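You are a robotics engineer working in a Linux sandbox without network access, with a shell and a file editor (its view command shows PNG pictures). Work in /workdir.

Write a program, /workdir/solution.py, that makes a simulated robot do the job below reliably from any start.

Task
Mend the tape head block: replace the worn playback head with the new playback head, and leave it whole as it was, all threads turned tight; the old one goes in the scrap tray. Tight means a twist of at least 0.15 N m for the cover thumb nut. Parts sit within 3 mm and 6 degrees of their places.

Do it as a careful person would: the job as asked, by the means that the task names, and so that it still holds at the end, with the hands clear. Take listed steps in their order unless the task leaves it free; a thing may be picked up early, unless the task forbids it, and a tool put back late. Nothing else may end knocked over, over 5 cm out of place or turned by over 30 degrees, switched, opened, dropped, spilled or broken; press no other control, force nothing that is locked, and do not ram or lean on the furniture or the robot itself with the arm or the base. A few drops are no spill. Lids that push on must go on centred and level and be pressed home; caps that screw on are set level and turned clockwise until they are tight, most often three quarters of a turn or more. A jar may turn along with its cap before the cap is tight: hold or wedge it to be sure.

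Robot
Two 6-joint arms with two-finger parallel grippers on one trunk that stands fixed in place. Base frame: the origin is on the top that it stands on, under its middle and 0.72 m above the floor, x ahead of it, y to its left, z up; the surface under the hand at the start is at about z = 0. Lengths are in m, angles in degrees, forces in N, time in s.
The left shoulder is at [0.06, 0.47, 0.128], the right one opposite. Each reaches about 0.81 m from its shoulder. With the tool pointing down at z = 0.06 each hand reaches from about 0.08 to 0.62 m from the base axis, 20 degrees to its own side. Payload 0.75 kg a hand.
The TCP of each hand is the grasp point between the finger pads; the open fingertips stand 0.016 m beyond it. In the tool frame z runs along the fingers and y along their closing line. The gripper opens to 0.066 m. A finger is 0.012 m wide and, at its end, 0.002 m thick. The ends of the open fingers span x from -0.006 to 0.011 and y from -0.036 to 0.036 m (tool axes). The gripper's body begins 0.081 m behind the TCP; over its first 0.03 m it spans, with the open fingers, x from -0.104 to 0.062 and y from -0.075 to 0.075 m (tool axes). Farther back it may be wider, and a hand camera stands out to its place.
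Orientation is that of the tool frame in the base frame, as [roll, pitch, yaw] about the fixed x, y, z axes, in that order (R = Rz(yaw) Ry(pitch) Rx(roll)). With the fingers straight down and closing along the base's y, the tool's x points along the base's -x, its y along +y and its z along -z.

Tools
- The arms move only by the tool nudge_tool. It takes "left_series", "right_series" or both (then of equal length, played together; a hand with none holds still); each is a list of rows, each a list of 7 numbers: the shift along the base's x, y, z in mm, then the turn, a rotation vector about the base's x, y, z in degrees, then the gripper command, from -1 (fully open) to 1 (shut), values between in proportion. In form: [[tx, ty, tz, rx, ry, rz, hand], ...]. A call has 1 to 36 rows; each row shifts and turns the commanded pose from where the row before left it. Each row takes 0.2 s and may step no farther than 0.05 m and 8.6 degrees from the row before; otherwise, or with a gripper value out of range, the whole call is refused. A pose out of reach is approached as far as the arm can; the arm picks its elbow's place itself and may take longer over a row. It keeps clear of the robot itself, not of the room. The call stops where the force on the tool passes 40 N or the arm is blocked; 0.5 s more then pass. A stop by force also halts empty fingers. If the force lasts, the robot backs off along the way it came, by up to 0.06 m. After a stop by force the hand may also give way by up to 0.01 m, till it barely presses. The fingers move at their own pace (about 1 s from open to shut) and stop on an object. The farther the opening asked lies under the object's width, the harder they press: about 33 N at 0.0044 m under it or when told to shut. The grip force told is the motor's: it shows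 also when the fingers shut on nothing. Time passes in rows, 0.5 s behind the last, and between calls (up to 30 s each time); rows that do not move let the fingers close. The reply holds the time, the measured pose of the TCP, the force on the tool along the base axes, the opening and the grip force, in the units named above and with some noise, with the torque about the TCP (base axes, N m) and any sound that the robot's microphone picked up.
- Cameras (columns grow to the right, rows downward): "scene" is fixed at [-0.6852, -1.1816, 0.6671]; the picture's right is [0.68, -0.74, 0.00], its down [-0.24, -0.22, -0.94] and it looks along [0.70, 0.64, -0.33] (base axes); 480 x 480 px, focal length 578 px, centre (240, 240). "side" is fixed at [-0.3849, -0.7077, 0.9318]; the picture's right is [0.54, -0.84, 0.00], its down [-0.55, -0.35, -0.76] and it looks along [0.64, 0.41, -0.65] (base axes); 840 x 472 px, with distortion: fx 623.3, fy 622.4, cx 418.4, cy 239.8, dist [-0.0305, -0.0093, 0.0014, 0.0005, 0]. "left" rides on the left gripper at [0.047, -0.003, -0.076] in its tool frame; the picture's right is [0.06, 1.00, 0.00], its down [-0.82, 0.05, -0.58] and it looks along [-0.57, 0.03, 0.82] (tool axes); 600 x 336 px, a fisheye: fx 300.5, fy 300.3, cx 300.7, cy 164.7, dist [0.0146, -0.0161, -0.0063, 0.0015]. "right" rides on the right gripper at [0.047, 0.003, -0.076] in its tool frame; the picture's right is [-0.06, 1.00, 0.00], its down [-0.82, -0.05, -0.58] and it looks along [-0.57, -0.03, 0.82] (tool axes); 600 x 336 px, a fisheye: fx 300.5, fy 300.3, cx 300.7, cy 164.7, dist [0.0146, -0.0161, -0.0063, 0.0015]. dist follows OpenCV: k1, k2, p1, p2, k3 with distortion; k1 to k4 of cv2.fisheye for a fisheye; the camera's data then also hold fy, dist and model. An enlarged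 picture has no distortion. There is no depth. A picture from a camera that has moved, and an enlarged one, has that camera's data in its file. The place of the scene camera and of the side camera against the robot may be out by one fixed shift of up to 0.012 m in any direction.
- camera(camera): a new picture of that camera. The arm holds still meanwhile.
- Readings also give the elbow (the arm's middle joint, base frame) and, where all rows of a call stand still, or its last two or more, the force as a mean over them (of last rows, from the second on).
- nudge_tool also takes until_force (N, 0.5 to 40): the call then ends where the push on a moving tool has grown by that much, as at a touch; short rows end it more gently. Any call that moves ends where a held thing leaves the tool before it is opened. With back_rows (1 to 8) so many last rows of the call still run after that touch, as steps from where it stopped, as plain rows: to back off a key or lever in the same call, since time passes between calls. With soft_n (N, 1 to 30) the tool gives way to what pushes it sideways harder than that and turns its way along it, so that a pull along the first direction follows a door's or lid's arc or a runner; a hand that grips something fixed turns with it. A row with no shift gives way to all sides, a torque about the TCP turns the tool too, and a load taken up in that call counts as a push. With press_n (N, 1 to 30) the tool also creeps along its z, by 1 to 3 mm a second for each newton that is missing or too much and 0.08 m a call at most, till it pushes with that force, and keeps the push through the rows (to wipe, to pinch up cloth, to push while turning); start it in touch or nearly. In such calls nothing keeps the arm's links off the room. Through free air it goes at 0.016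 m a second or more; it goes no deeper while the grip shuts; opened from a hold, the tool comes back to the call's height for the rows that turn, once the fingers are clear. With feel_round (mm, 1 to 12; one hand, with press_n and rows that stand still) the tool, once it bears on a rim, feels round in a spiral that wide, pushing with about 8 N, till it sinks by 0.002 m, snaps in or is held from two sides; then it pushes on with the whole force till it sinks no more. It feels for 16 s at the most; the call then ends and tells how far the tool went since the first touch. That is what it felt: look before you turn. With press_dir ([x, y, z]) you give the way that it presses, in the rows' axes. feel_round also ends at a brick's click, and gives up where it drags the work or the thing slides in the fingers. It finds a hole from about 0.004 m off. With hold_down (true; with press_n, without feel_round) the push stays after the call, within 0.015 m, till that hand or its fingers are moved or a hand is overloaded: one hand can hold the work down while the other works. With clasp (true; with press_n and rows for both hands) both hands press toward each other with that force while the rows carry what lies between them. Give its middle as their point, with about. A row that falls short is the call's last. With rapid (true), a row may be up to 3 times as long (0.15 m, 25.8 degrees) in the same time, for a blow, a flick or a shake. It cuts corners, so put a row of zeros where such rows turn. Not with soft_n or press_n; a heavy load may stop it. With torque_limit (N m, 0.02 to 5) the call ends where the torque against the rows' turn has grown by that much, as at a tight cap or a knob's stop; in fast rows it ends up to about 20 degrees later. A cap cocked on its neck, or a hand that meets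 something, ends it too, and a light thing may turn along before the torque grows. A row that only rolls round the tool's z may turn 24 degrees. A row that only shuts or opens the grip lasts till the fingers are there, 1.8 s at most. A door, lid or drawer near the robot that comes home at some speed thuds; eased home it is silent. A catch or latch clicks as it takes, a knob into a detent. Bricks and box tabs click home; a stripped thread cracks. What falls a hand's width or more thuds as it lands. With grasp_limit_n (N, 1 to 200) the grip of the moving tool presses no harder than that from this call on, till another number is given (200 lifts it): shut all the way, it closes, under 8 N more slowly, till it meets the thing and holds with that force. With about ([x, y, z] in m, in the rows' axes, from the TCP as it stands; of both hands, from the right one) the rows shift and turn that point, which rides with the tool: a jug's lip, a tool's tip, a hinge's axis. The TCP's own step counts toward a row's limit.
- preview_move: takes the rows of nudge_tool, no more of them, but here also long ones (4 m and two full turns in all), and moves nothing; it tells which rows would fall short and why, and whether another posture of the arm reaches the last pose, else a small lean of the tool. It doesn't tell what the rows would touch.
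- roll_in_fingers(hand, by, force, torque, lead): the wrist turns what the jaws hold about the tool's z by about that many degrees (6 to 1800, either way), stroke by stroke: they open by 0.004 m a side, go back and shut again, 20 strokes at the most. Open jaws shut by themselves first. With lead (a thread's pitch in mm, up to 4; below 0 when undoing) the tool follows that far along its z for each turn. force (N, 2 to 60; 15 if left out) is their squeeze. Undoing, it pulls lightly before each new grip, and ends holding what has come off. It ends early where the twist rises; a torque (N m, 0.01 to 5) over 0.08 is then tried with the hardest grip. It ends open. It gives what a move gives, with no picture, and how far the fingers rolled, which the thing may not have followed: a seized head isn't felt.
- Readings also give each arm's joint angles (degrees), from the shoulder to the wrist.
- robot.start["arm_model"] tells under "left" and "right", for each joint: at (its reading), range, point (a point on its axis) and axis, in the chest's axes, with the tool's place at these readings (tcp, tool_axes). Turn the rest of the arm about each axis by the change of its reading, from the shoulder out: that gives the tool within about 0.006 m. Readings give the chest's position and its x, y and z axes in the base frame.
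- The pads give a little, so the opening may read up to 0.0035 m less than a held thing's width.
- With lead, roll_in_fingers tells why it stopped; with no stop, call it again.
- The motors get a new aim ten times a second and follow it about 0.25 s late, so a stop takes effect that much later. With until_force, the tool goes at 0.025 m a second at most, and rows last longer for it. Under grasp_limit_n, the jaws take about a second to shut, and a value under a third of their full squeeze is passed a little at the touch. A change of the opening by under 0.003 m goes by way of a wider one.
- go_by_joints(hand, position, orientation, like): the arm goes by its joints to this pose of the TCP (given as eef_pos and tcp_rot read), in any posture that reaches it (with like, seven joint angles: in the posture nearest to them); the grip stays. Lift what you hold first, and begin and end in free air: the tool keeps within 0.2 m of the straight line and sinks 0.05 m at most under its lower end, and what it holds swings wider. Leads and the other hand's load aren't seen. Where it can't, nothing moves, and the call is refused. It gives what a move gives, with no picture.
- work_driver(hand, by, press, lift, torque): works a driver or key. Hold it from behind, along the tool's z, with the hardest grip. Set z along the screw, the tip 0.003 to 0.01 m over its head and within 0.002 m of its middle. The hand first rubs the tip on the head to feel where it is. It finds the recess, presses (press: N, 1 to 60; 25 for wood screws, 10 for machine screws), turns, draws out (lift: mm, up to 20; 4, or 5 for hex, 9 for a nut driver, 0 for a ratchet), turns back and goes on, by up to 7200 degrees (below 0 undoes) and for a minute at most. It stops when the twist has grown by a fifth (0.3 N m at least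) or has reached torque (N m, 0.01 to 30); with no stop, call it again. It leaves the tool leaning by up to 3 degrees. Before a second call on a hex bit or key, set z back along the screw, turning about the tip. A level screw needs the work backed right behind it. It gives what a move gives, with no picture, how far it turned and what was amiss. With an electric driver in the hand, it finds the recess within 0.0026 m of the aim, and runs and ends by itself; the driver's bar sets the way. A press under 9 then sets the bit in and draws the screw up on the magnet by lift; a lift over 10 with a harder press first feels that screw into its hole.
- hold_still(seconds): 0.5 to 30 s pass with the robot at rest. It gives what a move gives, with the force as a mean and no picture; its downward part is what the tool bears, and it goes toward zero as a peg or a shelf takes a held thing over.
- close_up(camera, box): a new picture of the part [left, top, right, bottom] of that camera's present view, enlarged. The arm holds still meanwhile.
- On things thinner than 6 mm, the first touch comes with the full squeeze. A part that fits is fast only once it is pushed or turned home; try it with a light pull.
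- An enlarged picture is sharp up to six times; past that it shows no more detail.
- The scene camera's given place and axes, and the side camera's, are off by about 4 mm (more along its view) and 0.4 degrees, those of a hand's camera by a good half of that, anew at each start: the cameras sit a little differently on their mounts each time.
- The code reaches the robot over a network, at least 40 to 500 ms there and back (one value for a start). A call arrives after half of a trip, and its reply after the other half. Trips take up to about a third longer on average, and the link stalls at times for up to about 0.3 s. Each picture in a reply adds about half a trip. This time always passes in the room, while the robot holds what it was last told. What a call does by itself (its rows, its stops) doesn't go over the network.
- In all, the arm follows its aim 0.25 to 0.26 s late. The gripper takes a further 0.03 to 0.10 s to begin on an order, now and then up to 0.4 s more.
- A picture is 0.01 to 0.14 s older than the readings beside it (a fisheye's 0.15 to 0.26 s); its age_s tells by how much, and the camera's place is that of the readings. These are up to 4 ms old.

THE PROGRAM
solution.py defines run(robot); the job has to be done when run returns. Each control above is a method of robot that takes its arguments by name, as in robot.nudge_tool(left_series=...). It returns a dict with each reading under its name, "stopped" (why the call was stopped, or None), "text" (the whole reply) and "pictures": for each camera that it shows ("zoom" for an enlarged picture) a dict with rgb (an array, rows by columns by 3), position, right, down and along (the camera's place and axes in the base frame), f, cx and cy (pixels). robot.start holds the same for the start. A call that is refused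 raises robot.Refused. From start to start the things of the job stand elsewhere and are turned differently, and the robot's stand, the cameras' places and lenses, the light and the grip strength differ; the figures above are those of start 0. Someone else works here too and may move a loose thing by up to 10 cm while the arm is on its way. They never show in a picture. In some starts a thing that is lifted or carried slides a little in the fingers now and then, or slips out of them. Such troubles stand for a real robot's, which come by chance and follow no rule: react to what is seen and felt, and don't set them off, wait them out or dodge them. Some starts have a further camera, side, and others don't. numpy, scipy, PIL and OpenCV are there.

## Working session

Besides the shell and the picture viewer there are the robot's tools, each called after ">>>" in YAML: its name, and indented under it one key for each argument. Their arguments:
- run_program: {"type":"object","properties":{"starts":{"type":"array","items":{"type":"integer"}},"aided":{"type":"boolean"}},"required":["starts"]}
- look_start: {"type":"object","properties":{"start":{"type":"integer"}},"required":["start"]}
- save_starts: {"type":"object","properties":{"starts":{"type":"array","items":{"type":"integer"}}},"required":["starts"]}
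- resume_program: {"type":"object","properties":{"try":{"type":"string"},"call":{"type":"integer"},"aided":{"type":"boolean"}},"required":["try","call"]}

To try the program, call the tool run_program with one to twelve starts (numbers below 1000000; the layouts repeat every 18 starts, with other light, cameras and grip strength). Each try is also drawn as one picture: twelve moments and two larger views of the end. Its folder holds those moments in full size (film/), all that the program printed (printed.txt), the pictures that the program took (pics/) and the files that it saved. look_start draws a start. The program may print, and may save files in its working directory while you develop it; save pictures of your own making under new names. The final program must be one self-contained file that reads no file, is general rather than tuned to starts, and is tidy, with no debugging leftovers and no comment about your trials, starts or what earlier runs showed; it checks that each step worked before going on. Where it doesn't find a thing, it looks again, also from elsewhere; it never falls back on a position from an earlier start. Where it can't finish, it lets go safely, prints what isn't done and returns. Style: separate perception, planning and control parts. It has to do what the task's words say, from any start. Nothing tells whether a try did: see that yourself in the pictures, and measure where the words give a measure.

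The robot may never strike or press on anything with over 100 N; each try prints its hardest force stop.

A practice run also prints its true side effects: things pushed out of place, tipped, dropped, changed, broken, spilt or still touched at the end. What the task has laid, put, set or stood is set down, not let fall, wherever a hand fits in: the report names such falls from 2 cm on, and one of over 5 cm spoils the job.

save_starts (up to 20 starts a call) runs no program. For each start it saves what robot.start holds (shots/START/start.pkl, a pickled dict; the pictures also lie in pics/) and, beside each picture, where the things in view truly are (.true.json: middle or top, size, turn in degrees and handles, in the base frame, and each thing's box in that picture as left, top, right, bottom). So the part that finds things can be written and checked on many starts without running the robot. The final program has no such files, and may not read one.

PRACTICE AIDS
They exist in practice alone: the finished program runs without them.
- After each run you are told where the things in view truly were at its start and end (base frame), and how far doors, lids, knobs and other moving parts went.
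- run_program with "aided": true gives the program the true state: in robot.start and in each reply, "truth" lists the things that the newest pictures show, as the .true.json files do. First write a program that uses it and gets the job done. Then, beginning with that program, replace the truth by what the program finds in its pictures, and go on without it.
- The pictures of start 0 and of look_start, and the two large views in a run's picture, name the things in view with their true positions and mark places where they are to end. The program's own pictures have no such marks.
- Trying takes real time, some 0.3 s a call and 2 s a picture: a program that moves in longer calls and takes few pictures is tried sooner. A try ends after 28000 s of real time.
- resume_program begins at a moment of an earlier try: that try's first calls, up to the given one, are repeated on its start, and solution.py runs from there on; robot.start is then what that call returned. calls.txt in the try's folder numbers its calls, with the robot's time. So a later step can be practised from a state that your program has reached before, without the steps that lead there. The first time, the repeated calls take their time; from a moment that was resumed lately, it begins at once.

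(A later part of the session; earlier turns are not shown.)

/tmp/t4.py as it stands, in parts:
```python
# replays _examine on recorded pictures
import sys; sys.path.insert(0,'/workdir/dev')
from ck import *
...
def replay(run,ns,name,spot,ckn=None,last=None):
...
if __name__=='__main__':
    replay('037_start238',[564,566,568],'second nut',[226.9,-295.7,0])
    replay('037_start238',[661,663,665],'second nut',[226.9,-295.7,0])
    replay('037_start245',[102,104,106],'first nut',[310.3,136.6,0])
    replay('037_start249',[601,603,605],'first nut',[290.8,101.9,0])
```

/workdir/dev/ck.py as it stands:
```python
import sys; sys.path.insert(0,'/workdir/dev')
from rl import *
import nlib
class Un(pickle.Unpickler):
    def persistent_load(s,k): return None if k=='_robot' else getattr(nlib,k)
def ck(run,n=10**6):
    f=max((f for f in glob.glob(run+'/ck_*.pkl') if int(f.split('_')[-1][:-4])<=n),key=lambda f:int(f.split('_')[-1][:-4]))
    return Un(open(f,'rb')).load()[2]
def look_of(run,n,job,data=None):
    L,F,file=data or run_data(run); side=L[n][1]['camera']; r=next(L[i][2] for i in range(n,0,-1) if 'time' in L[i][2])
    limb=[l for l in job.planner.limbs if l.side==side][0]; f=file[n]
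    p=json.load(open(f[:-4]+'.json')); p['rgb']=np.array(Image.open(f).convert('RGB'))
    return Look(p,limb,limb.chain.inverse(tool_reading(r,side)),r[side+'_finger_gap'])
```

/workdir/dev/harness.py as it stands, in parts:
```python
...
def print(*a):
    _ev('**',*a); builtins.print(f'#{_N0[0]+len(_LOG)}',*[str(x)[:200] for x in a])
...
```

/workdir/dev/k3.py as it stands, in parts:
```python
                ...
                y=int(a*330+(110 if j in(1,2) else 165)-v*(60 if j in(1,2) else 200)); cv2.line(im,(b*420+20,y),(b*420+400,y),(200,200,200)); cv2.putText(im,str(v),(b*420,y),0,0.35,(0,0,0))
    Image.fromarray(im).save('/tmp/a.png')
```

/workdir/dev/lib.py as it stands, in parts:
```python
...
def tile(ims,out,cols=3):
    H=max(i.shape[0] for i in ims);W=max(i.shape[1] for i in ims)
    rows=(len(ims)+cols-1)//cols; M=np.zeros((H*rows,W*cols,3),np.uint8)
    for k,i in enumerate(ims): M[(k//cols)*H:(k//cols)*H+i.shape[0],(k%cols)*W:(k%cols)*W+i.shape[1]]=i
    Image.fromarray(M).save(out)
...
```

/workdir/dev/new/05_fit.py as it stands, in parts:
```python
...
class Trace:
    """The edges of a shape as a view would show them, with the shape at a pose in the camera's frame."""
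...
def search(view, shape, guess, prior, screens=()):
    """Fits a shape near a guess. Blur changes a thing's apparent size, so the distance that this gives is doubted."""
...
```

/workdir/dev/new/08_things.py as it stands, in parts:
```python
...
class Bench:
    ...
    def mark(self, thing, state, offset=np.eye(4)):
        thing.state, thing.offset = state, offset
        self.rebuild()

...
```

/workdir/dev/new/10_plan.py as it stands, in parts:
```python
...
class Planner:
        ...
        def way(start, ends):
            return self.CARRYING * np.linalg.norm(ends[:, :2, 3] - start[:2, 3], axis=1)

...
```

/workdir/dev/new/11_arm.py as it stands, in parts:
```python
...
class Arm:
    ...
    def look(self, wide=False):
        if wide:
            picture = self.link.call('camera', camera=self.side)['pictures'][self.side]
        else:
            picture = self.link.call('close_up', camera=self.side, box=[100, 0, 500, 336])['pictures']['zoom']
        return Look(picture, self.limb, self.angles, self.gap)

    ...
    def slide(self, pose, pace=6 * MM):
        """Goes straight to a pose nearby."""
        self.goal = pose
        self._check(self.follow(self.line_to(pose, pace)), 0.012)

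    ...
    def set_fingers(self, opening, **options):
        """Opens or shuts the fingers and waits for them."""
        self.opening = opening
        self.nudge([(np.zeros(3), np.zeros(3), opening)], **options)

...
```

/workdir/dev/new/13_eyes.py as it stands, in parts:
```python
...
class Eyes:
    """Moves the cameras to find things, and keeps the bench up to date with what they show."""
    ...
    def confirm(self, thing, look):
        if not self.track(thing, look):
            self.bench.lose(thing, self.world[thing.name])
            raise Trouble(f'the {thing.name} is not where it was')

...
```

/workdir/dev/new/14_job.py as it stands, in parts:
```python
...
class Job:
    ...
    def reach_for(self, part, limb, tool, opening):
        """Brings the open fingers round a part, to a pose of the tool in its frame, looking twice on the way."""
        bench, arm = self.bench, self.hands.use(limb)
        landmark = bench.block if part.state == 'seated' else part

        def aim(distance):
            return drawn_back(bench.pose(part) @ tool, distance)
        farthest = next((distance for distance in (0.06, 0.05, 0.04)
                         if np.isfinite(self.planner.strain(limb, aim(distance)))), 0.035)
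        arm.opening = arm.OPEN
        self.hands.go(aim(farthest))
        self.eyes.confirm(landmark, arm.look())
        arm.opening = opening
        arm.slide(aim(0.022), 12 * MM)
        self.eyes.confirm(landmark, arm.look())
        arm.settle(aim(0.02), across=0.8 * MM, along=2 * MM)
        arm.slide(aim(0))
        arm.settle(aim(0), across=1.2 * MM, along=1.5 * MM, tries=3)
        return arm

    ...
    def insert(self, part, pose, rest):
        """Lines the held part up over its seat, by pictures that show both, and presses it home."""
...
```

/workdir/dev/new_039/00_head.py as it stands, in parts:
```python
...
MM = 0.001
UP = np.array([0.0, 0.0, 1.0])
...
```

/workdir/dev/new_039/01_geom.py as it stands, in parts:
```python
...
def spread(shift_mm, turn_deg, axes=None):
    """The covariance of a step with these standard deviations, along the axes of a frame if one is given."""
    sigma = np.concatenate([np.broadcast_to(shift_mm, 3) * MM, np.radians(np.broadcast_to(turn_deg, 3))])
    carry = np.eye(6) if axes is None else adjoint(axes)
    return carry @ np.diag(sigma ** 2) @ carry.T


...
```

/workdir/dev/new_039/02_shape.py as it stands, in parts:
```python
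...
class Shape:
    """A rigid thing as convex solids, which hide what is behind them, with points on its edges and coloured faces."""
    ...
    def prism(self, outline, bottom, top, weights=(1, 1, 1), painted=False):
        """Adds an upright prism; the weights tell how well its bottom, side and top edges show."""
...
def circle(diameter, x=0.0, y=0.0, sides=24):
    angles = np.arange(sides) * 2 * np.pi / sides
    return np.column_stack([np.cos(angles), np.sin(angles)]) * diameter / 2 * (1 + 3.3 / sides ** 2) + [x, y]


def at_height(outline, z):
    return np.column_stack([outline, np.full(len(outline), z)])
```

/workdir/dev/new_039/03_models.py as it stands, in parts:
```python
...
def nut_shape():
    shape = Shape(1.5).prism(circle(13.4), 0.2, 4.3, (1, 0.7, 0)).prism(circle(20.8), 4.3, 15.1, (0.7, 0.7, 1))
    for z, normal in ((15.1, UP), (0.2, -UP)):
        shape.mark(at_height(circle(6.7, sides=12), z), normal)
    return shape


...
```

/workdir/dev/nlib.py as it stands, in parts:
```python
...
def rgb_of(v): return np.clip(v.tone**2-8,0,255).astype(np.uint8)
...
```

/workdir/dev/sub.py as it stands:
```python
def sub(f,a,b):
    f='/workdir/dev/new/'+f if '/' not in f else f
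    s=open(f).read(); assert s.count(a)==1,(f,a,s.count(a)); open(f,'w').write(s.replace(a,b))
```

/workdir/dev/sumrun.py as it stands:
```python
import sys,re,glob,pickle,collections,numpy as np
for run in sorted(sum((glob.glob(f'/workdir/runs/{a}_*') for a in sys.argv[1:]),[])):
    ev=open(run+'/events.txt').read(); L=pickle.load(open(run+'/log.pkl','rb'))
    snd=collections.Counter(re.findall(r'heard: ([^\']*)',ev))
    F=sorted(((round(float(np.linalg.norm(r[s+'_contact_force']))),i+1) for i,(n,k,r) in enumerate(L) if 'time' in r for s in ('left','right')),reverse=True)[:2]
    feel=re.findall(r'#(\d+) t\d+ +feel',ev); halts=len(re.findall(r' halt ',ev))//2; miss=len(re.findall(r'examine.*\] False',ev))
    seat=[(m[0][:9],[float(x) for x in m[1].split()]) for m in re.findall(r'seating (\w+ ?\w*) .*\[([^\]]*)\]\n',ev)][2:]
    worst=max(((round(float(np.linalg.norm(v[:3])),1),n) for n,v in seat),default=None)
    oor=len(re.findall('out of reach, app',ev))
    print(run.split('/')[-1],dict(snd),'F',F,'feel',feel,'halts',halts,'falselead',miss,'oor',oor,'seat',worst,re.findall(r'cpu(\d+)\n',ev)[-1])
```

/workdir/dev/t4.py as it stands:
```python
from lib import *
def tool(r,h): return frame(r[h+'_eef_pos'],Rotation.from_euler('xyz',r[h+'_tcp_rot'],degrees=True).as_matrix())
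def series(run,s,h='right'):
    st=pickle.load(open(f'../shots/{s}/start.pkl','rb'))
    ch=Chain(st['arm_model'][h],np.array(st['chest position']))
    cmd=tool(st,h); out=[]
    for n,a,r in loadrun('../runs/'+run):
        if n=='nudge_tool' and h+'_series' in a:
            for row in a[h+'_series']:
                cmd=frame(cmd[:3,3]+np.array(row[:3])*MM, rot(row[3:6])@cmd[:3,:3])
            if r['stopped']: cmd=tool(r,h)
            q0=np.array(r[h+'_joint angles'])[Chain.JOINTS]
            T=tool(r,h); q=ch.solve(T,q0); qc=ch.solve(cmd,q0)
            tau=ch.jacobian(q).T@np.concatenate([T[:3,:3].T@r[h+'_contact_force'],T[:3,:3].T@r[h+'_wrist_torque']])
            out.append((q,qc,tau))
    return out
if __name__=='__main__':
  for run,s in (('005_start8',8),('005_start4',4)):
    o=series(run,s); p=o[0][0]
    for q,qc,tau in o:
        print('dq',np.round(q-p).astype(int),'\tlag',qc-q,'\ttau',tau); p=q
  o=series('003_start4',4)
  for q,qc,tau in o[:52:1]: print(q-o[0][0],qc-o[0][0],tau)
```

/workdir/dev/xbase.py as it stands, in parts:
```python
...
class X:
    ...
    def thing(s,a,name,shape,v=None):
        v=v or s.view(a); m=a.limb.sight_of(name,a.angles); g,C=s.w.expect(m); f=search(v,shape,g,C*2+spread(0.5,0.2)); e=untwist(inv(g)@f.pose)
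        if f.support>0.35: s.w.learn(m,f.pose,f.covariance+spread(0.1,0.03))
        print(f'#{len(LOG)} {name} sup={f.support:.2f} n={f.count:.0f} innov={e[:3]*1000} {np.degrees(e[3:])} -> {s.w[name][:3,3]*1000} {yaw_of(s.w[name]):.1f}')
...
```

>>> run_program:
  starts: [254,256,277,267]
  aided: true

```text
start 254: the program ran to its end; ended at 1648 s after 652 calls; force stops 0; side effects: none; picture: runs/040_start254/film.png
truly, at the start (base frame, m): head block plate middle [0.186, -0.109, 0.037], turned -74.0 degrees; tape guide middle [0.124, -0.044, 0.032], turned -74.0 degrees; tape guide middle [0.169, -0.198, 0.032], turned -74.0 degrees; hum shield middle [0.199, -0.156, 0.037], turned -74.0 degrees; head cover middle [0.186, -0.109, 0.067], turned -74.0 degrees; erase head middle [0.172, -0.063, 0.035], turned -74.0 degrees; record head middle [0.186, -0.109, 0.035], turned -74.0 degrees; playback head middle [0.099, -0.257, 0.016], turned -84.0 degrees; cover thumb nut middle [0.161, -0.025, 0.069], turned -74.0 degrees; cover thumb nut middle [0.21, -0.194, 0.069], turned -74.0 degrees; worn playback head middle [0.199, -0.156, 0.035], turned -74.0 degrees; scrap top [0.204, 0.129, 0.004], turned -76.0 degrees; scrap tray middle [0.204, 0.129, 0.011], turned -76.0 degrees; spare head board middle [0.197, -0.322, 0.009], turned -83.0 degrees; head block leaflet middle [0.455, -0.522, 0.133], turned -110.0 degrees
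truly, at the end (base frame, m): head block plate middle [0.185, -0.11, 0.037], turned -73.0 degrees; tape guide middle [0.123, -0.045, 0.032], turned -73.0 degrees; tape guide middle [0.168, -0.199, 0.032], turned -73.0 degrees; hum shield middle [0.199, -0.156, 0.037], turned -74.0 degrees; head cover middle [0.184, -0.11, 0.067], turned -73.0 degrees; erase head middle [0.171, -0.064, 0.035], turned -73.0 degrees; record head middle [0.185, -0.11, 0.035], turned -73.0 degrees; playback head middle [0.198, -0.156, 0.035], turned -74.0 degrees; cover thumb nut middle [0.16, -0.026, 0.069], turned 76.0 degrees; cover thumb nut middle [0.21, -0.195, 0.069], turned -75.0 degrees; worn playback head middle [0.203, 0.13, 0.02], turned -15.0 degrees; scrap top [0.204, 0.129, 0.004], turned -76.0 degrees; head block leaflet middle [0.455, -0.522, 0.133], turned -110.0 degrees; spare head board middle [0.197, -0.322, 0.009], turned -83.0 degrees
#365 Could not fit the hum shield yet: the hum shield does not sit right.
#495 Could not tighten the first nut yet: the first nut is not where it was.
#582 The first nut is tight: 0.28 N m.
#651 The second nut is tight: 0.33 N m.
#651 The head block is mended.

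start 256: the program ran to its end; ended at 1450 s after 669 calls; force stops 0; side effects: none; picture: runs/040_start256/film.png
truly, at the start (base frame, m): head block plate middle [0.248, -0.1, 0.037], turned -102.0 degrees; tape guide middle [0.224, -0.013, 0.032], turned -102.0 degrees; tape guide middle [0.191, -0.17, 0.032], turned -102.0 degrees; hum shield middle [0.238, -0.147, 0.037], turned -102.0 degrees; head cover middle [0.248, -0.1, 0.067], turned -102.0 degrees; erase head middle [0.258, -0.053, 0.035], turned -102.0 degrees; record head middle [0.248, -0.1, 0.035], turned -102.0 degrees; playback head middle [0.371, -0.088, 0.016], turned 86.0 degrees; cover thumb nut middle [0.266, -0.013, 0.069], turned -102.0 degrees; cover thumb nut middle [0.23, -0.186, 0.069], turned -102.0 degrees; scrap top [0.266, 0.114, 0.004], turned -85.0 degrees; spare head board middle [0.344, -0.298, 0.009], turned -85.0 degrees; scrap tray middle [0.266, 0.114, 0.011], turned -85.0 degrees; head block leaflet middle [0.559, -0.466, 0.133], turned -104.0 degrees
truly, at the end (base frame, m): head block plate middle [0.248, -0.1, 0.037], turned -102.0 degrees; tape guide middle [0.224, -0.013, 0.032], turned -102.0 degrees; tape guide middle [0.191, -0.17, 0.032], turned -102.0 degrees; hum shield middle [0.238, -0.146, 0.037], turned -102.0 degrees; head cover middle [0.248, -0.099, 0.067], turned -102.0 degrees; erase head middle [0.257, -0.053, 0.035], turned -102.0 degrees; record head middle [0.248, -0.1, 0.035], turned -102.0 degrees; playback head middle [0.238, -0.146, 0.035], turned -102.0 degrees; cover thumb nut middle [0.266, -0.013, 0.069], turned -115.0 degrees; cover thumb nut middle [0.23, -0.186, 0.069], turned -73.0 degrees; worn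 playback head middle [0.266, 0.113, 0.02], turned 35.0 degrees; scrap top [0.266, 0.114, 0.004], turned -85.0 degrees; spare head board middle [0.344, -0.298, 0.009], turned -85.0 degrees; head block leaflet middle [0.559, -0.466, 0.133], turned -104.0 degrees
truly, parts that move: brown carton left wall turns from 90 (shut) to 0 (open) degrees: 2 at the start, 2 to 2 on the way, 2 at the end; brown carton left bottom flap turns from 90 (shut) to 0 (open) degrees: 0 at the start, 0 to 0 on the way, 0 at the end; brown carton front bottom flap turns from 90 (shut) to 0 (open) degrees: 0 at the start, 0 to 0 on the way, 0 at the end; brown carton back bottom flap turns from 90 (shut) to 0 (open) degrees: 0 at the start, 0 to 0 on the way, 0 at the end; brown carton back wall turns from 90 (shut) to 0 (open) degrees: 178 at the start, 178 to 178 on the way, 178 at the end; brown carton right bottom flap turns from 90 (shut) to 0 (open) degrees: -0 at the start, -0 to -0 on the way, -0 at the end
#384 Could not fit the hum shield yet: the hum shield does not sit right.
#589 The first nut is tight: 0.33 N m.
#668 The second nut is tight: 0.27 N m.
#668 The head block is mended.

start 277: the program ran to its end; ended at 1330 s after 595 calls; force stops 0; side effects: none; picture: runs/040_start277/film.png
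truly, at the start (base frame, m): head block plate middle [0.353, -0.142, 0.037], turned -42.0 degrees; tape guide middle [0.266, -0.119, 0.032], turned -42.0 degrees; tape guide middle [0.384, -0.226, 0.032], turned -42.0 degrees; hum shield middle [0.388, -0.174, 0.037], turned -42.0 degrees; head cover middle [0.353, -0.142, 0.067], turned -42.0 degrees; erase head middle [0.317, -0.11, 0.035], turned -42.0 degrees; record head middle [0.353, -0.142, 0.035], turned -42.0 degrees; playback head middle [0.347, -0.313, 0.025], turned 35.0 degrees; cover thumb nut middle [0.287, -0.083, 0.069], turned -42.0 degrees; cover thumb nut middle [0.418, -0.201, 0.069], turned -42.0 degrees; worn playback head middle [0.388, -0.174, 0.035], turned -42.0 degrees; scrap top [0.269, 0.081, 0.004], turned -98.0 degrees; scrap tray middle [0.269, 0.081, 0.011], turned -98.0 degrees; spare head board middle [0.311, -0.335, 0.009], turned -106.0 degrees; head block leaflet middle [0.549, -0.517, 0.133], turned -90.0 degrees
truly, at the end (base frame, m): head block plate middle [0.353, -0.142, 0.037], turned -42.0 degrees; tape guide middle [0.266, -0.119, 0.032], turned -42.0 degrees; tape guide middle [0.384, -0.226, 0.032], turned -42.0 degrees; hum shield middle [0.388, -0.174, 0.037], turned -42.0 degrees; head cover middle [0.353, -0.142, 0.067], turned 138.0 degrees; erase head middle [0.317, -0.11, 0.035], turned -42.0 degrees; record head middle [0.353, -0.142, 0.035], turned -42.0 degrees; playback head middle [0.388, -0.175, 0.035], turned -42.0 degrees; cover thumb nut middle [0.287, -0.083, 0.069], turned -6.0 degrees; cover thumb nut middle [0.418, -0.201, 0.069], turned 48.0 degrees; worn playback head middle [0.256, 0.065, 0.02], turned 82.0 degrees; scrap top [0.269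, 0.081, 0.004], turned -98.0 degrees; spare head board middle [0.311, -0.335, 0.009], turned -106.0 degrees; head block leaflet middle [0.549, -0.517, 0.133], turned -90.0 degrees
#219 Could not fit the new head yet: the new head is not where it was.
#301 Could not fit the hum shield yet: the hum shield does not sit right.
#528 The first nut is tight: 0.27 N m.
#594 The second nut is tight: 0.33 N m.
#594 The head block is mended.

start 267: the program ran to its end; ended at 1497 s after 667 calls; force stops 0; side effects: none; picture: runs/040_start267/film.png
truly, at the start (base frame, m): head block plate middle [0.193, -0.057, 0.037], turned -106.0 degrees; tape guide middle [0.176, 0.031, 0.032], turned -106.0 degrees; tape guide middle [0.131, -0.123, 0.032], turned -106.0 degrees; hum shield middle [0.18, -0.103, 0.037], turned -106.0 degrees; head cover middle [0.193, -0.057, 0.067], turned -106.0 degrees; erase head middle [0.206, -0.011, 0.035], turned -106.0 degrees; record head middle [0.193, -0.057, 0.035], turned -106.0 degrees; playback head middle [0.36, -0.146, 0.016], turned 159.0 degrees; cover thumb nut middle [0.218, 0.027, 0.069], turned -106.0 degrees; cover thumb nut middle [0.168, -0.142, 0.069], turned -106.0 degrees; worn playback head middle [0.18, -0.103, 0.035], turned -106.0 degrees; scrap top [0.212, 0.181, 0.004], turned -92.0 degrees; scrap tray middle [0.212, 0.181, 0.011], turned -92.0 degrees; spare head board middle [0.248, -0.261, 0.009], turned -116.0 degrees; head block leaflet middle [0.476, -0.407, 0.133], turned -81.0 degrees
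truly, at the end (base frame, m): head block plate middle [0.193, -0.057, 0.037], turned -106.0 degrees; tape guide middle [0.176, 0.031, 0.032], turned -106.0 degrees; tape guide middle [0.131, -0.123, 0.032], turned -106.0 degrees; hum shield middle [0.18, -0.103, 0.037], turned -106.0 degrees; head cover middle [0.194, -0.058, 0.067], turned 74.0 degrees; erase head middle [0.206, -0.011, 0.035], turned -106.0 degrees; record head middle [0.193, -0.057, 0.035], turned -106.0 degrees; playback head middle [0.18, -0.103, 0.035], turned -106.0 degrees; cover thumb nut middle [0.217, 0.027, 0.069], turned -43.0 degrees; cover thumb nut middle [0.168, -0.142, 0.069], turned -122.0 degrees; worn playback head middle [0.213, 0.178, 0.02], turned -151.0 degrees; scrap top [0.212, 0.181, 0.004], turned -92.0 degrees; head block leaflet middle [0.476, -0.407, 0.133], turned -81.0 degrees; spare head board middle [0.248, -0.261, 0.009], turned -116.0 degrees; scrap tray middle [0.212, 0.181, 0.011], turned -92.0 degrees
truly, parts that move: brown carton left bottom flap turns from 90 (shut) to 0 (open) degrees: 0 at the start, 0 to 0 on the way, 0 at the end; brown carton back bottom flap turns from 90 (shut) to 0 (open) degrees: 0 at the start, 0 to 0 on the way, 0 at the end; brown carton front bottom flap turns from 90 (shut) to 0 (open) degrees: 0 at the start, 0 to 0 on the way, 0 at the end; brown carton right bottom flap turns from 90 (shut) to 0 (open) degrees: -0 at the start, -0 to -0 on the way, -0 at the end
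#244 Could not fit the new head yet: the new head is not where it was.
#375 Could not fit the hum shield yet: the hum shield does not sit right.
#592 The first nut is tight: 0.31 N m.
#666 The second nut is tight: 0.26 N m.
#666 The head block is mended.
```

```bash
cd /workdir; for r in 254 256 277 267; do echo == $r; grep -h "FORCE\|pushing\|seating hum\|examine.*\] True\|aslant.*\] True\|Could" runs/040_start$r/events.txt | sed 's/  */ /g;s/\[ /[/g' | cut -c1-170 | tail -n +5; done; python dev/sumrun.py 040
```

```text
== 254
#228 t626 FORCE push new head [98.3 -259.5 -0.5] yaw-84 up1.00
#228 t626 pushing new head ('right', array([38.6, -10.4, 0. ])) cpu2
#242 t672 examine new head [127.6 -267.2 0. ] True [117. -260.6 11.3] yaw-83 up-0.01 cpu11
#269 t742 examine new head [299.5 -42.3 0. ] True [285.4 -35. 11.1] yaw-120 up-0.00 cpu10
#296 t813 examine new head [300.6 -43.6 0. ] True [299.9 -44. -0.5] yaw61 up1.00 cpu5
#327 t877 FORCE yaw 180
#365 t953 seating hum shield 0.58/90 0.70/65 0.86/56 0.49/99 0.86/56 0.73/97 0.86/56 0.70/65 [-0.1 -0. -0.1 0.5 -1.3 -179.9]
#365 t953 ** Could not fit the hum shield yet: the hum shield does not sit right.
#371 t967 seating hum shield 0.72/91 0.89/83 0.78/57 0.89/83 0.78/57 0.70/120 0.78/57 0.62/123 [-0.1 -0.2 -0.1 0.9 -0.2 -179.8]
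#404 t1035 examine hum shield [265. -439.7 0. ] True [264.4 -440.1 -0.4] yaw-180 up1.00 cpu6
#442 t1110 seating hum shield 0.79/91 0.74/58 0.79/57 0.72/58 0.79/57 0.52/93 0.79/57 0.72/58 [-0.1 -0. 0.3 -0.7 -0.2 0.1]
#442 t1110 FORCE push cover [444.1 -151.4 0. ] yaw-120 up1.00
#442 t1110 pushing cover ('right', array([-20. , 34.6, 0. ])) cpu1
#458 t1154 aslant cover [429.1 -125. 0. ] True [426.8 -139. -0.2] yaw-123 up1.00 [0.2 0.1 -122.9] cpu5
#491 t1217 FORCE push first nut [335.8 -151.1 0. ] yaw-90 up1.00
#491 t1217 pushing first nut ('right', array([38.6, 10.4, 0. ])) cpu3
#495 t1228 ** Could not tighten the first nut yet: the first nut is not where it was.
#503 t1246 examine first nut [335.8 -151. 0. ] True [335.5 -150.9 -0.3] yaw-94 up1.00 cpu3
== 256
#234 t557 FORCE push new head [371.9 -92.3 -0.4] yaw85 up1.00
#234 t557 pushing new head ('right', array([34.6, -20. , 0. ])) cpu2
#251 t601 examine new head [398.3 -107.6 0. ] True [387. -103.3 10.6] yaw73 up0.02 cpu14
#277 t667 examine new head [409.7 -187.3 0. ] True [418.9 -200.4 11.5] yaw-149 up-0.02 cpu5
#309 t725 examine new head [408.9 -187.2 0. ] True [408.9 -187.4 -0.5] yaw30 up1.00 cpu4
#346 t787 FORCE yaw 90
#384 t846 seating hum shield 0.54/91 0.73/62 0.86/56 0.49/95 0.86/56 0.69/92 0.86/56 0.73/62 [-0.1 -0.1 -0.1 -0. 0.7 179.8]
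#384 t846 ** Could not fit the hum shield yet: the hum shield does not sit right.
#390 t858 seating hum shield 0.54/90 0.55/62 0.77/56 0.55/62 0.77/56 0.38/95 0.77/56 0.37/94 [0.1 -0.2 0.5 0.5 0.7 -90. ]
#415 t905 examine hum shield [409.5 -150.4 0. ] True [409.3 -150.4 -0.1] yaw120 up1.00 cpu6
#452 t974 seating hum shield 0.68/90 0.72/57 0.70/56 0.72/57 0.70/56 0.50/91 0.70/56 0.72/57 [-0.2 0.3 -0.2 -0.3 -0.3 0.2]
#452 t974 FORCE push cover [300.6 -477. 0. ] yaw-150 up1.00
#452 t974 pushing cover ('right', array([20. , 34.6, 0. ])) cpu1
#467 t1010 aslant cover [314.8 -447.6 0. ] True [299.2 -463.3 -0.1] yaw-154 up1.00 [-0. 0.1 -153.7] cpu4
#498 t1060 FORCE push first nut [156.6 -259.7 0. ] yaw-120 up1.00
#498 t1060 pushing first nut ('right', array([-28.3, 28.3, 0. ])) cpu3
#513 t1096 examine first nut [136.4 -237.6 0. ] True [136.9 -238.6 -0.3] yaw-121 up1.00 cpu3
== 277
#215 t539 FORCE push new head [341.5 -315.4 8.9] yaw34 up1.00
#215 t539 pushing new head ('right', array([10.4, 38.6, 0. ])) cpu2
#219 t552 ** Could not fit the new head yet: the new head is not where it was.
#230 t580 examine new head [346.2 -312.3 0. ] True [341.6 -315.4 8.4] yaw34 up1.00 cpu5
#266 t636 FORCE yaw 90
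#301 t699 seating hum shield 0.48/92 0.68/63 0.74/57 0.68/63 0.74/57 0.47/96 0.74/57 0.67/96 [0. 0.3 -0.3 -0. -0.2 -90. ]
#301 t699 ** Could not fit the hum shield yet: the hum shield does not sit right.
#307 t712 seating hum shield 0.64/99 0.63/64 0.56/95 0.59/96 0.64/64 0.42/99 0.64/64 0.62/64 [-0. 0.3 -0.4 -0.4 -0. -89.7]
#335 t765 examine hum shield [120.2 -222. 0. ] True [120.3 -222.5 -0.2] yaw-150 up1.00 cpu6
#377 t840 seating hum shield 0.79/91 0.76/65 0.83/57 0.53/100 0.83/57 0.70/97 0.83/57 0.76/65 [-0. 0.4 -0.2 -0.1 -0.1 -0.1]
#377 t840 FORCE push cover [301. -511. 0.] yaw30 up1.00
#377 t840 pushing cover ('right', array([0., 40., 0.])) cpu1
#397 t884 aslant cover [299.4 -477.8 0. ] True [291.6 -485.8 -0.3] yaw-151 up1.00 [-0.1 0.2 -151.3] cpu5
#441 t960 FORCE push first nut [192.8 -186.8 0. ] yaw-30 up1.00
#441 t960 pushing first nut ('right', array([-28.3, -28.3, 0. ])) cpu3
#456 t995 examine first nut [171.8 -207.9 0. ] True [172.8 -213.1 -0. ] yaw-31 up1.00 cpu3
== 267
#239 t593 FORCE push new head [360.7 -149.3 -0.7] yaw159 up1.00
#239 t593 pushing new head ('right', array([-38.6, 10.4, 0. ])) cpu2
#244 t611 ** Could not fit the new head yet: the new head is not where it was.
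#252 t630 examine new head [360.6 -149.5 0. ] True [345.2 -153.4 10.8] yaw-28 up-0.00 cpu12
#278 t703 examine new head [443.6 102.1 0. ] True [435.8 87.8 11.2] yaw14 up-0.01 cpu12
#305 t765 examine new head [337.3 -81.3 0. ] True [337.3 -81.4 -0.6] yaw90 up1.00 cpu4
#338 t831 FORCE yaw 270
#375 t890 seating hum shield 0.52/88 0.68/61 0.82/55 0.64/94 0.83/55 0.63/93 0.83/55 0.68/61 [-0.2 0.3 -0.2 -0.3 0.1 89.7]
#375 t890 ** Could not fit the hum shield yet: the hum shield does not sit right.
#381 t901 seating hum shield 0.73/91 0.64/56 0.77/59 0.42/90 0.76/59 0.64/56 0.81/72 0.64/56 [-0.2 0.3 -0.4 -0.3 -0. 90.1]
#406 t946 examine hum shield [336.2 -113.4 0. ] True [336.2 -113.4 -0.2] yaw-30 up1.00 cpu6
#438 t998 seating hum shield 0.71/89 0.65/55 0.74/55 0.65/55 0.71/56 0.50/88 0.74/55 0.65/55 [0.3 0. -0.2 -0.5 0.2 0.2]
#438 t998 FORCE push cover [444.2 206.7 0. ] yaw-30 up1.00
#438 t998 pushing cover ('left', array([28.3, -28.3, 0. ])) cpu1
#455 t1039 aslant cover [465.4 184.8 0. ] True [445.7 201.6 -0.3] yaw152 up1.00 [-0. -0.1 151.7] cpu4
#488 t1093 FORCE push first nut [374.4 134.3 0. ] yaw-90 up1.00
#488 t1093 pushing first nut ('left', array([28.3, 28.3, 0. ])) cpu3
#505 t1131 examine first nut [395.9 155.4 0. ] True [395.9 152.5 -0.1] yaw-91 up1.00 cpu3
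040_start254 {'pop': 1, 'snap': 1} F [(13, 1), (11, 485)] feel [] halts 3 falselead 0 oor 0 seat (6.1, 'second nu') 145
040_start256 {'pop': 1, 'snap': 1} F [(17, 168), (17, 167)] feel [] halts 3 falselead 0 oor 0 seat (6.4, 'second nu') 152
040_start267 {'pop': 1, 'snap': 1} F [(12, 622), (12, 532)] feel [] halts 3 falselead 0 oor 0 seat (6.4, 'second nu') 159
040_start277 {'pop': 1, 'snap': 1} F [(17, 165), (16, 208)] feel ['433'] halts 0 falselead 0 oor 0 seat (6.4, 'second nu') 119
```

```bash
cd /workdir; python - <<'E'
import sys; sys.path.insert(0,'dev')
from sub import sub
sub('14_job.py','''        arm.opening = opening
        arm.slide(aim(0.022), 12 * MM)
        self.eyes.confirm(landmark, arm.look())
''','''        arm.set_fingers(opening)
        arm.slide(aim(0.022), 12 * MM)
        if opening:
            self.eyes.confirm(landmark, arm.look())
''')
sub('14_job.py','''"""Brings the open fingers round a part, to a pose of the tool in its frame, looking twice on the way."""''','''"""Brings the tool to a pose in a part's frame; it looks on the way, and again unless the fingers are shut."""''')
E
cat > /tmp/t11.py <<'E'
import sys,re; sys.path.insert(0,'/workdir/dev'); sys.path.insert(0,'/tmp')
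from t4 import *
ims=[]
_c=Eyes._contest
def c(s,thing,looks,sw):
    r=_c(s,thing,looks,sw); print('   contest %.1f'%r[0],[round(float(f.support),2) for f in r[1]],r[2][0][2,:3])
    for l,f in zip(looks,r[1]):
        P=Trace(l,thing.shape,f.pose).pixels; c=np.rint(P.mean(0)).astype(int); h=50; k=4
        im=cv2.resize(np.pad(rgb_of(l),((h,h),(h,h),(0,0)))[c[1]:c[1]+2*h,c[0]:c[0]+2*h],None,fx=k,fy=k,interpolation=cv2.INTER_CUBIC)
        im=(255*(im/255)**0.7).astype(np.uint8)
        for p in P:
            q=((p-c+h+0.5)*k-0.5)*16; cv2.circle(im,(int(q[0]),int(q[1])),12,(255,0,0),-1,cv2.LINE_AA,4)
        ims.append(im)
    return r
Eyes._contest=c
replay('037_start245',[102,104,106],'first nut',[310.3,136.6,0])
replay('037_start249',[601,603,605],'first nut',[290.8,101.9,0])
replay('037_start238',[564,566,568],'second nut',[226.9,-295.7,0])
replay('040_start254',[499,501,503],'first nut',[335.8,-151,0])
tile(ims,'/tmp/a.png',3)
E
python /tmp/t11.py
```

```text
   contest 11.6 [0.4, 0.41, 0.62] [ 0.  0. -1.]
037_start245 first nut [102, 104, 106] False [0. 0. 0.] [0. 0. 1.] 0.56/55 0.40/65 0.41/67 0.62/61 0.54/57 0.41/58 0.61/52 0.24/57 0.34/54 0.54/58 0.34/54 0.22/55 0.43/56 [ 7.7  2.5 -1.8  4.7  4.7  6.2]
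   contest 21.2 [0.51, 0.45, 0.56] [ 0.  0. -1.]
037_start249 first nut [601, 603, 605] True [287.9 101.   15.3] [-0.02  0.01 -1.  ] 0.51/71 0.51/71 0.45/72 0.56/61 0.52/58 0.48/59 0.58/52 0.27/34 0.32/36 0.46/53 0.39/40 0.34/52 0.48/57 [ 5.7  1.2 19.6  3.9  4.8]
   contest 60.8 [0.6, 0.74, 0.82] [0.   0.74 0.67]
037_start238 second nut [564, 566, 568] True [ 226.2 -290.5    4.8] [-0.    0.73  0.69] 0.60/53 0.60/53 0.74/58 0.82/56 0.60/53 0.72/58 [10.2]
   contest 43.8 [0.51, 0.61, 0.78] [0. 0. 1.]
040_start254 first nut [499, 501, 503] True [ 335.6 -150.7   -0.3] [0. 0. 1.] 0.42/56 0.51/58 0.61/56 0.78/54 0.44/57 0.50/58 0.60/55 [7.]
```

View /tmp/a.png

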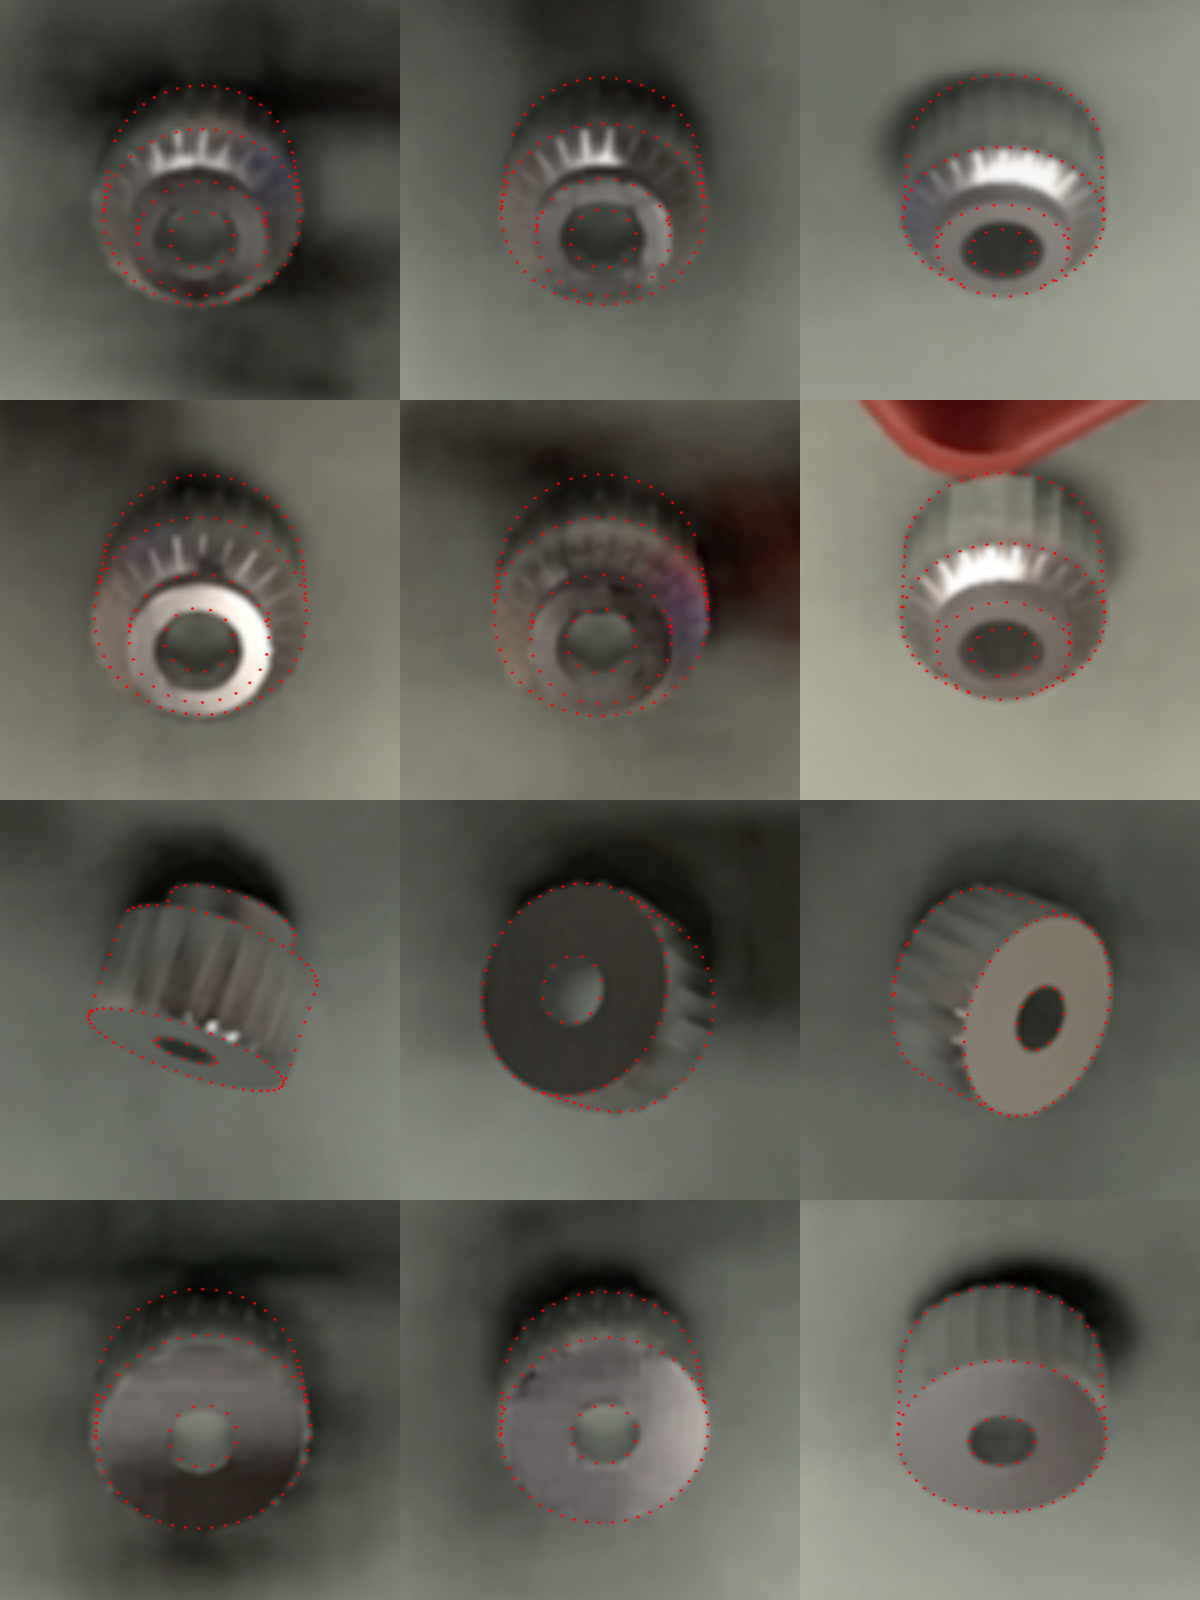

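```bash
cd /workdir; cat > /tmp/t12.py <<'E'
import sys,re,itertools; sys.path.insert(0,'/workdir/dev'); sys.path.insert(0,'/tmp')
from t4 import *
S=[]
_c=Eyes._contest
def c(s,thing,looks,sw):
    r=_c(s,thing,looks,sw); S.append((looks,r[1])); return r
Eyes._contest=c
replay('037_start245',[102,104,106],'first nut',[310.3,136.6,0])
replay('037_start249',[601,603,605],'first nut',[290.8,101.9,0])
replay('037_start238',[564,566,568],'second nut',[226.9,-295.7,0])
replay('040_start254',[499,501,503],'first nut',[335.8,-151,0])
def shape(hole,collar,zk,ring,w):
    s = Shape(1.5).prism(circle(collar), 0.2, zk, (1, 0.7, 0)).prism(circle(20.8), zk, 15.1, (w, 0.7, 1))
    s.mark(at_height(circle(6.7, sides=12), 15.1), UP); s.mark(at_height(circle(hole, sides=12), 0.2), -UP)
    return s
R=[]
for p in itertools.product((6.7,8.0,8.4,8.8),(13.4,13.9,14.4),(4.3,4.9,5.5),(0,),(0.7,)):
    sh=shape(*p); sup=[[search(l,sh,f.pose,spread((1,1,2),(2,2,1))).support for l,f in zip(*x)] for x in S]
    R.append((np.mean(sup[:3]),p,np.mean(sup,1)))
print(R[0])
for r in sorted(R,key=lambda r:-r[0])[:8]: print(r)
E
python /tmp/t12.py | tail -9
```

```text
(np.float64(0.573903292480042), (6.7, 13.4, 4.3, 0, 0.7), array([0.49, 0.52, 0.72, 0.64]))
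(np.float64(0.6287160271455061), (8.8, 13.9, 4.3, 0, 0.7), array([0.6 , 0.57, 0.72, 0.64]))
(np.float64(0.619191901105161), (8.8, 13.4, 4.3, 0, 0.7), array([0.57, 0.57, 0.72, 0.64]))
(np.float64(0.6174901897333521), (8.4, 13.9, 4.3, 0, 0.7), array([0.58, 0.56, 0.72, 0.64]))
(np.float64(0.6167369698052755), (8.4, 13.4, 4.3, 0, 0.7), array([0.56, 0.57, 0.72, 0.64]))
(np.float64(0.6155509077997473), (8.8, 14.4, 4.3, 0, 0.7), array([0.58, 0.55, 0.71, 0.64]))
(np.float64(0.6106961747772831), (8.0, 13.4, 4.3, 0, 0.7), array([0.54, 0.57, 0.72, 0.64]))
(np.float64(0.6072012956333582), (8.0, 13.9, 4.3, 0, 0.7), array([0.56, 0.54, 0.72, 0.64]))
(np.float64(0.6069827022767971), (8.4, 14.4, 4.3, 0, 0.7), array([0.56, 0.55, 0.71, 0.64]))
```

```bash
cd /workdir; python - <<'E'
import sys; sys.path.insert(0,'dev')
from sub import sub
sub('03_models.py','''    shape = Shape(1.5).prism(circle(13.4), 0.2, 4.3, (1, 0.7, 0)).prism(circle(20.8), 4.3, 15.1, (0.7, 0.7, 1))
    for z, normal in ((15.1, UP), (0.2, -UP)):
        shape.mark(at_height(circle(6.7, sides=12), z), normal)
    return shape
''','''    shape = Shape(1.5).prism(circle(13.8), 0.2, 4.3, (1, 0.7, 0)).prism(circle(20.8), 4.3, 15.1, (0.7, 0.7, 1))
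    return shape.mark(at_height(circle(6.7, sides=12), 15.1)).mark(at_height(circle(8.7, sides=12), 0.2), -UP)
''')
E
python /tmp/t4.py | cut -c1-150; awk 'length>120' dev/new/*.py; cp -r dev/new dev/new_041; DROPS="{'cover':(0.6,1),'shield':(0.45,1),'nut':(0.2,1),'head':(0.45,1)}" dev/build.sh dev
```

```text
037_start238 second nut [564, 566, 568] True [ 226.3 -290.5    4.9] [-0.    0.73  0.69] 0.61/53 0.61/53 0.74/58 0.81/56 0.61/53 0.72/58 [10.2]
037_start238 second nut [661, 663, 665] True [ 226.1 -290.5    4.8] [0.   0.73 0.68] 0.57/52 0.57/52 0.71/55 0.73/57 0.58/52 0.71/55 [9.8]
037_start245 first nut [102, 104, 106] True [310.3 136.3  15.3] [ 0.01  0.01 -1.  ] 0.56/56 0.50/74 0.56/75 0.74/67 0.54/57 0.41/58 0.62/53 0.51/75 0.
037_start249 first nut [601, 603, 605] True [289.5 101.4  15.2] [-0.02 -0.   -1.  ] 0.69/79 0.69/79 0.42/78 0.67/67 0.52/58 0.48/59 0.58/52 0.43/78 0.
2556 lines
```

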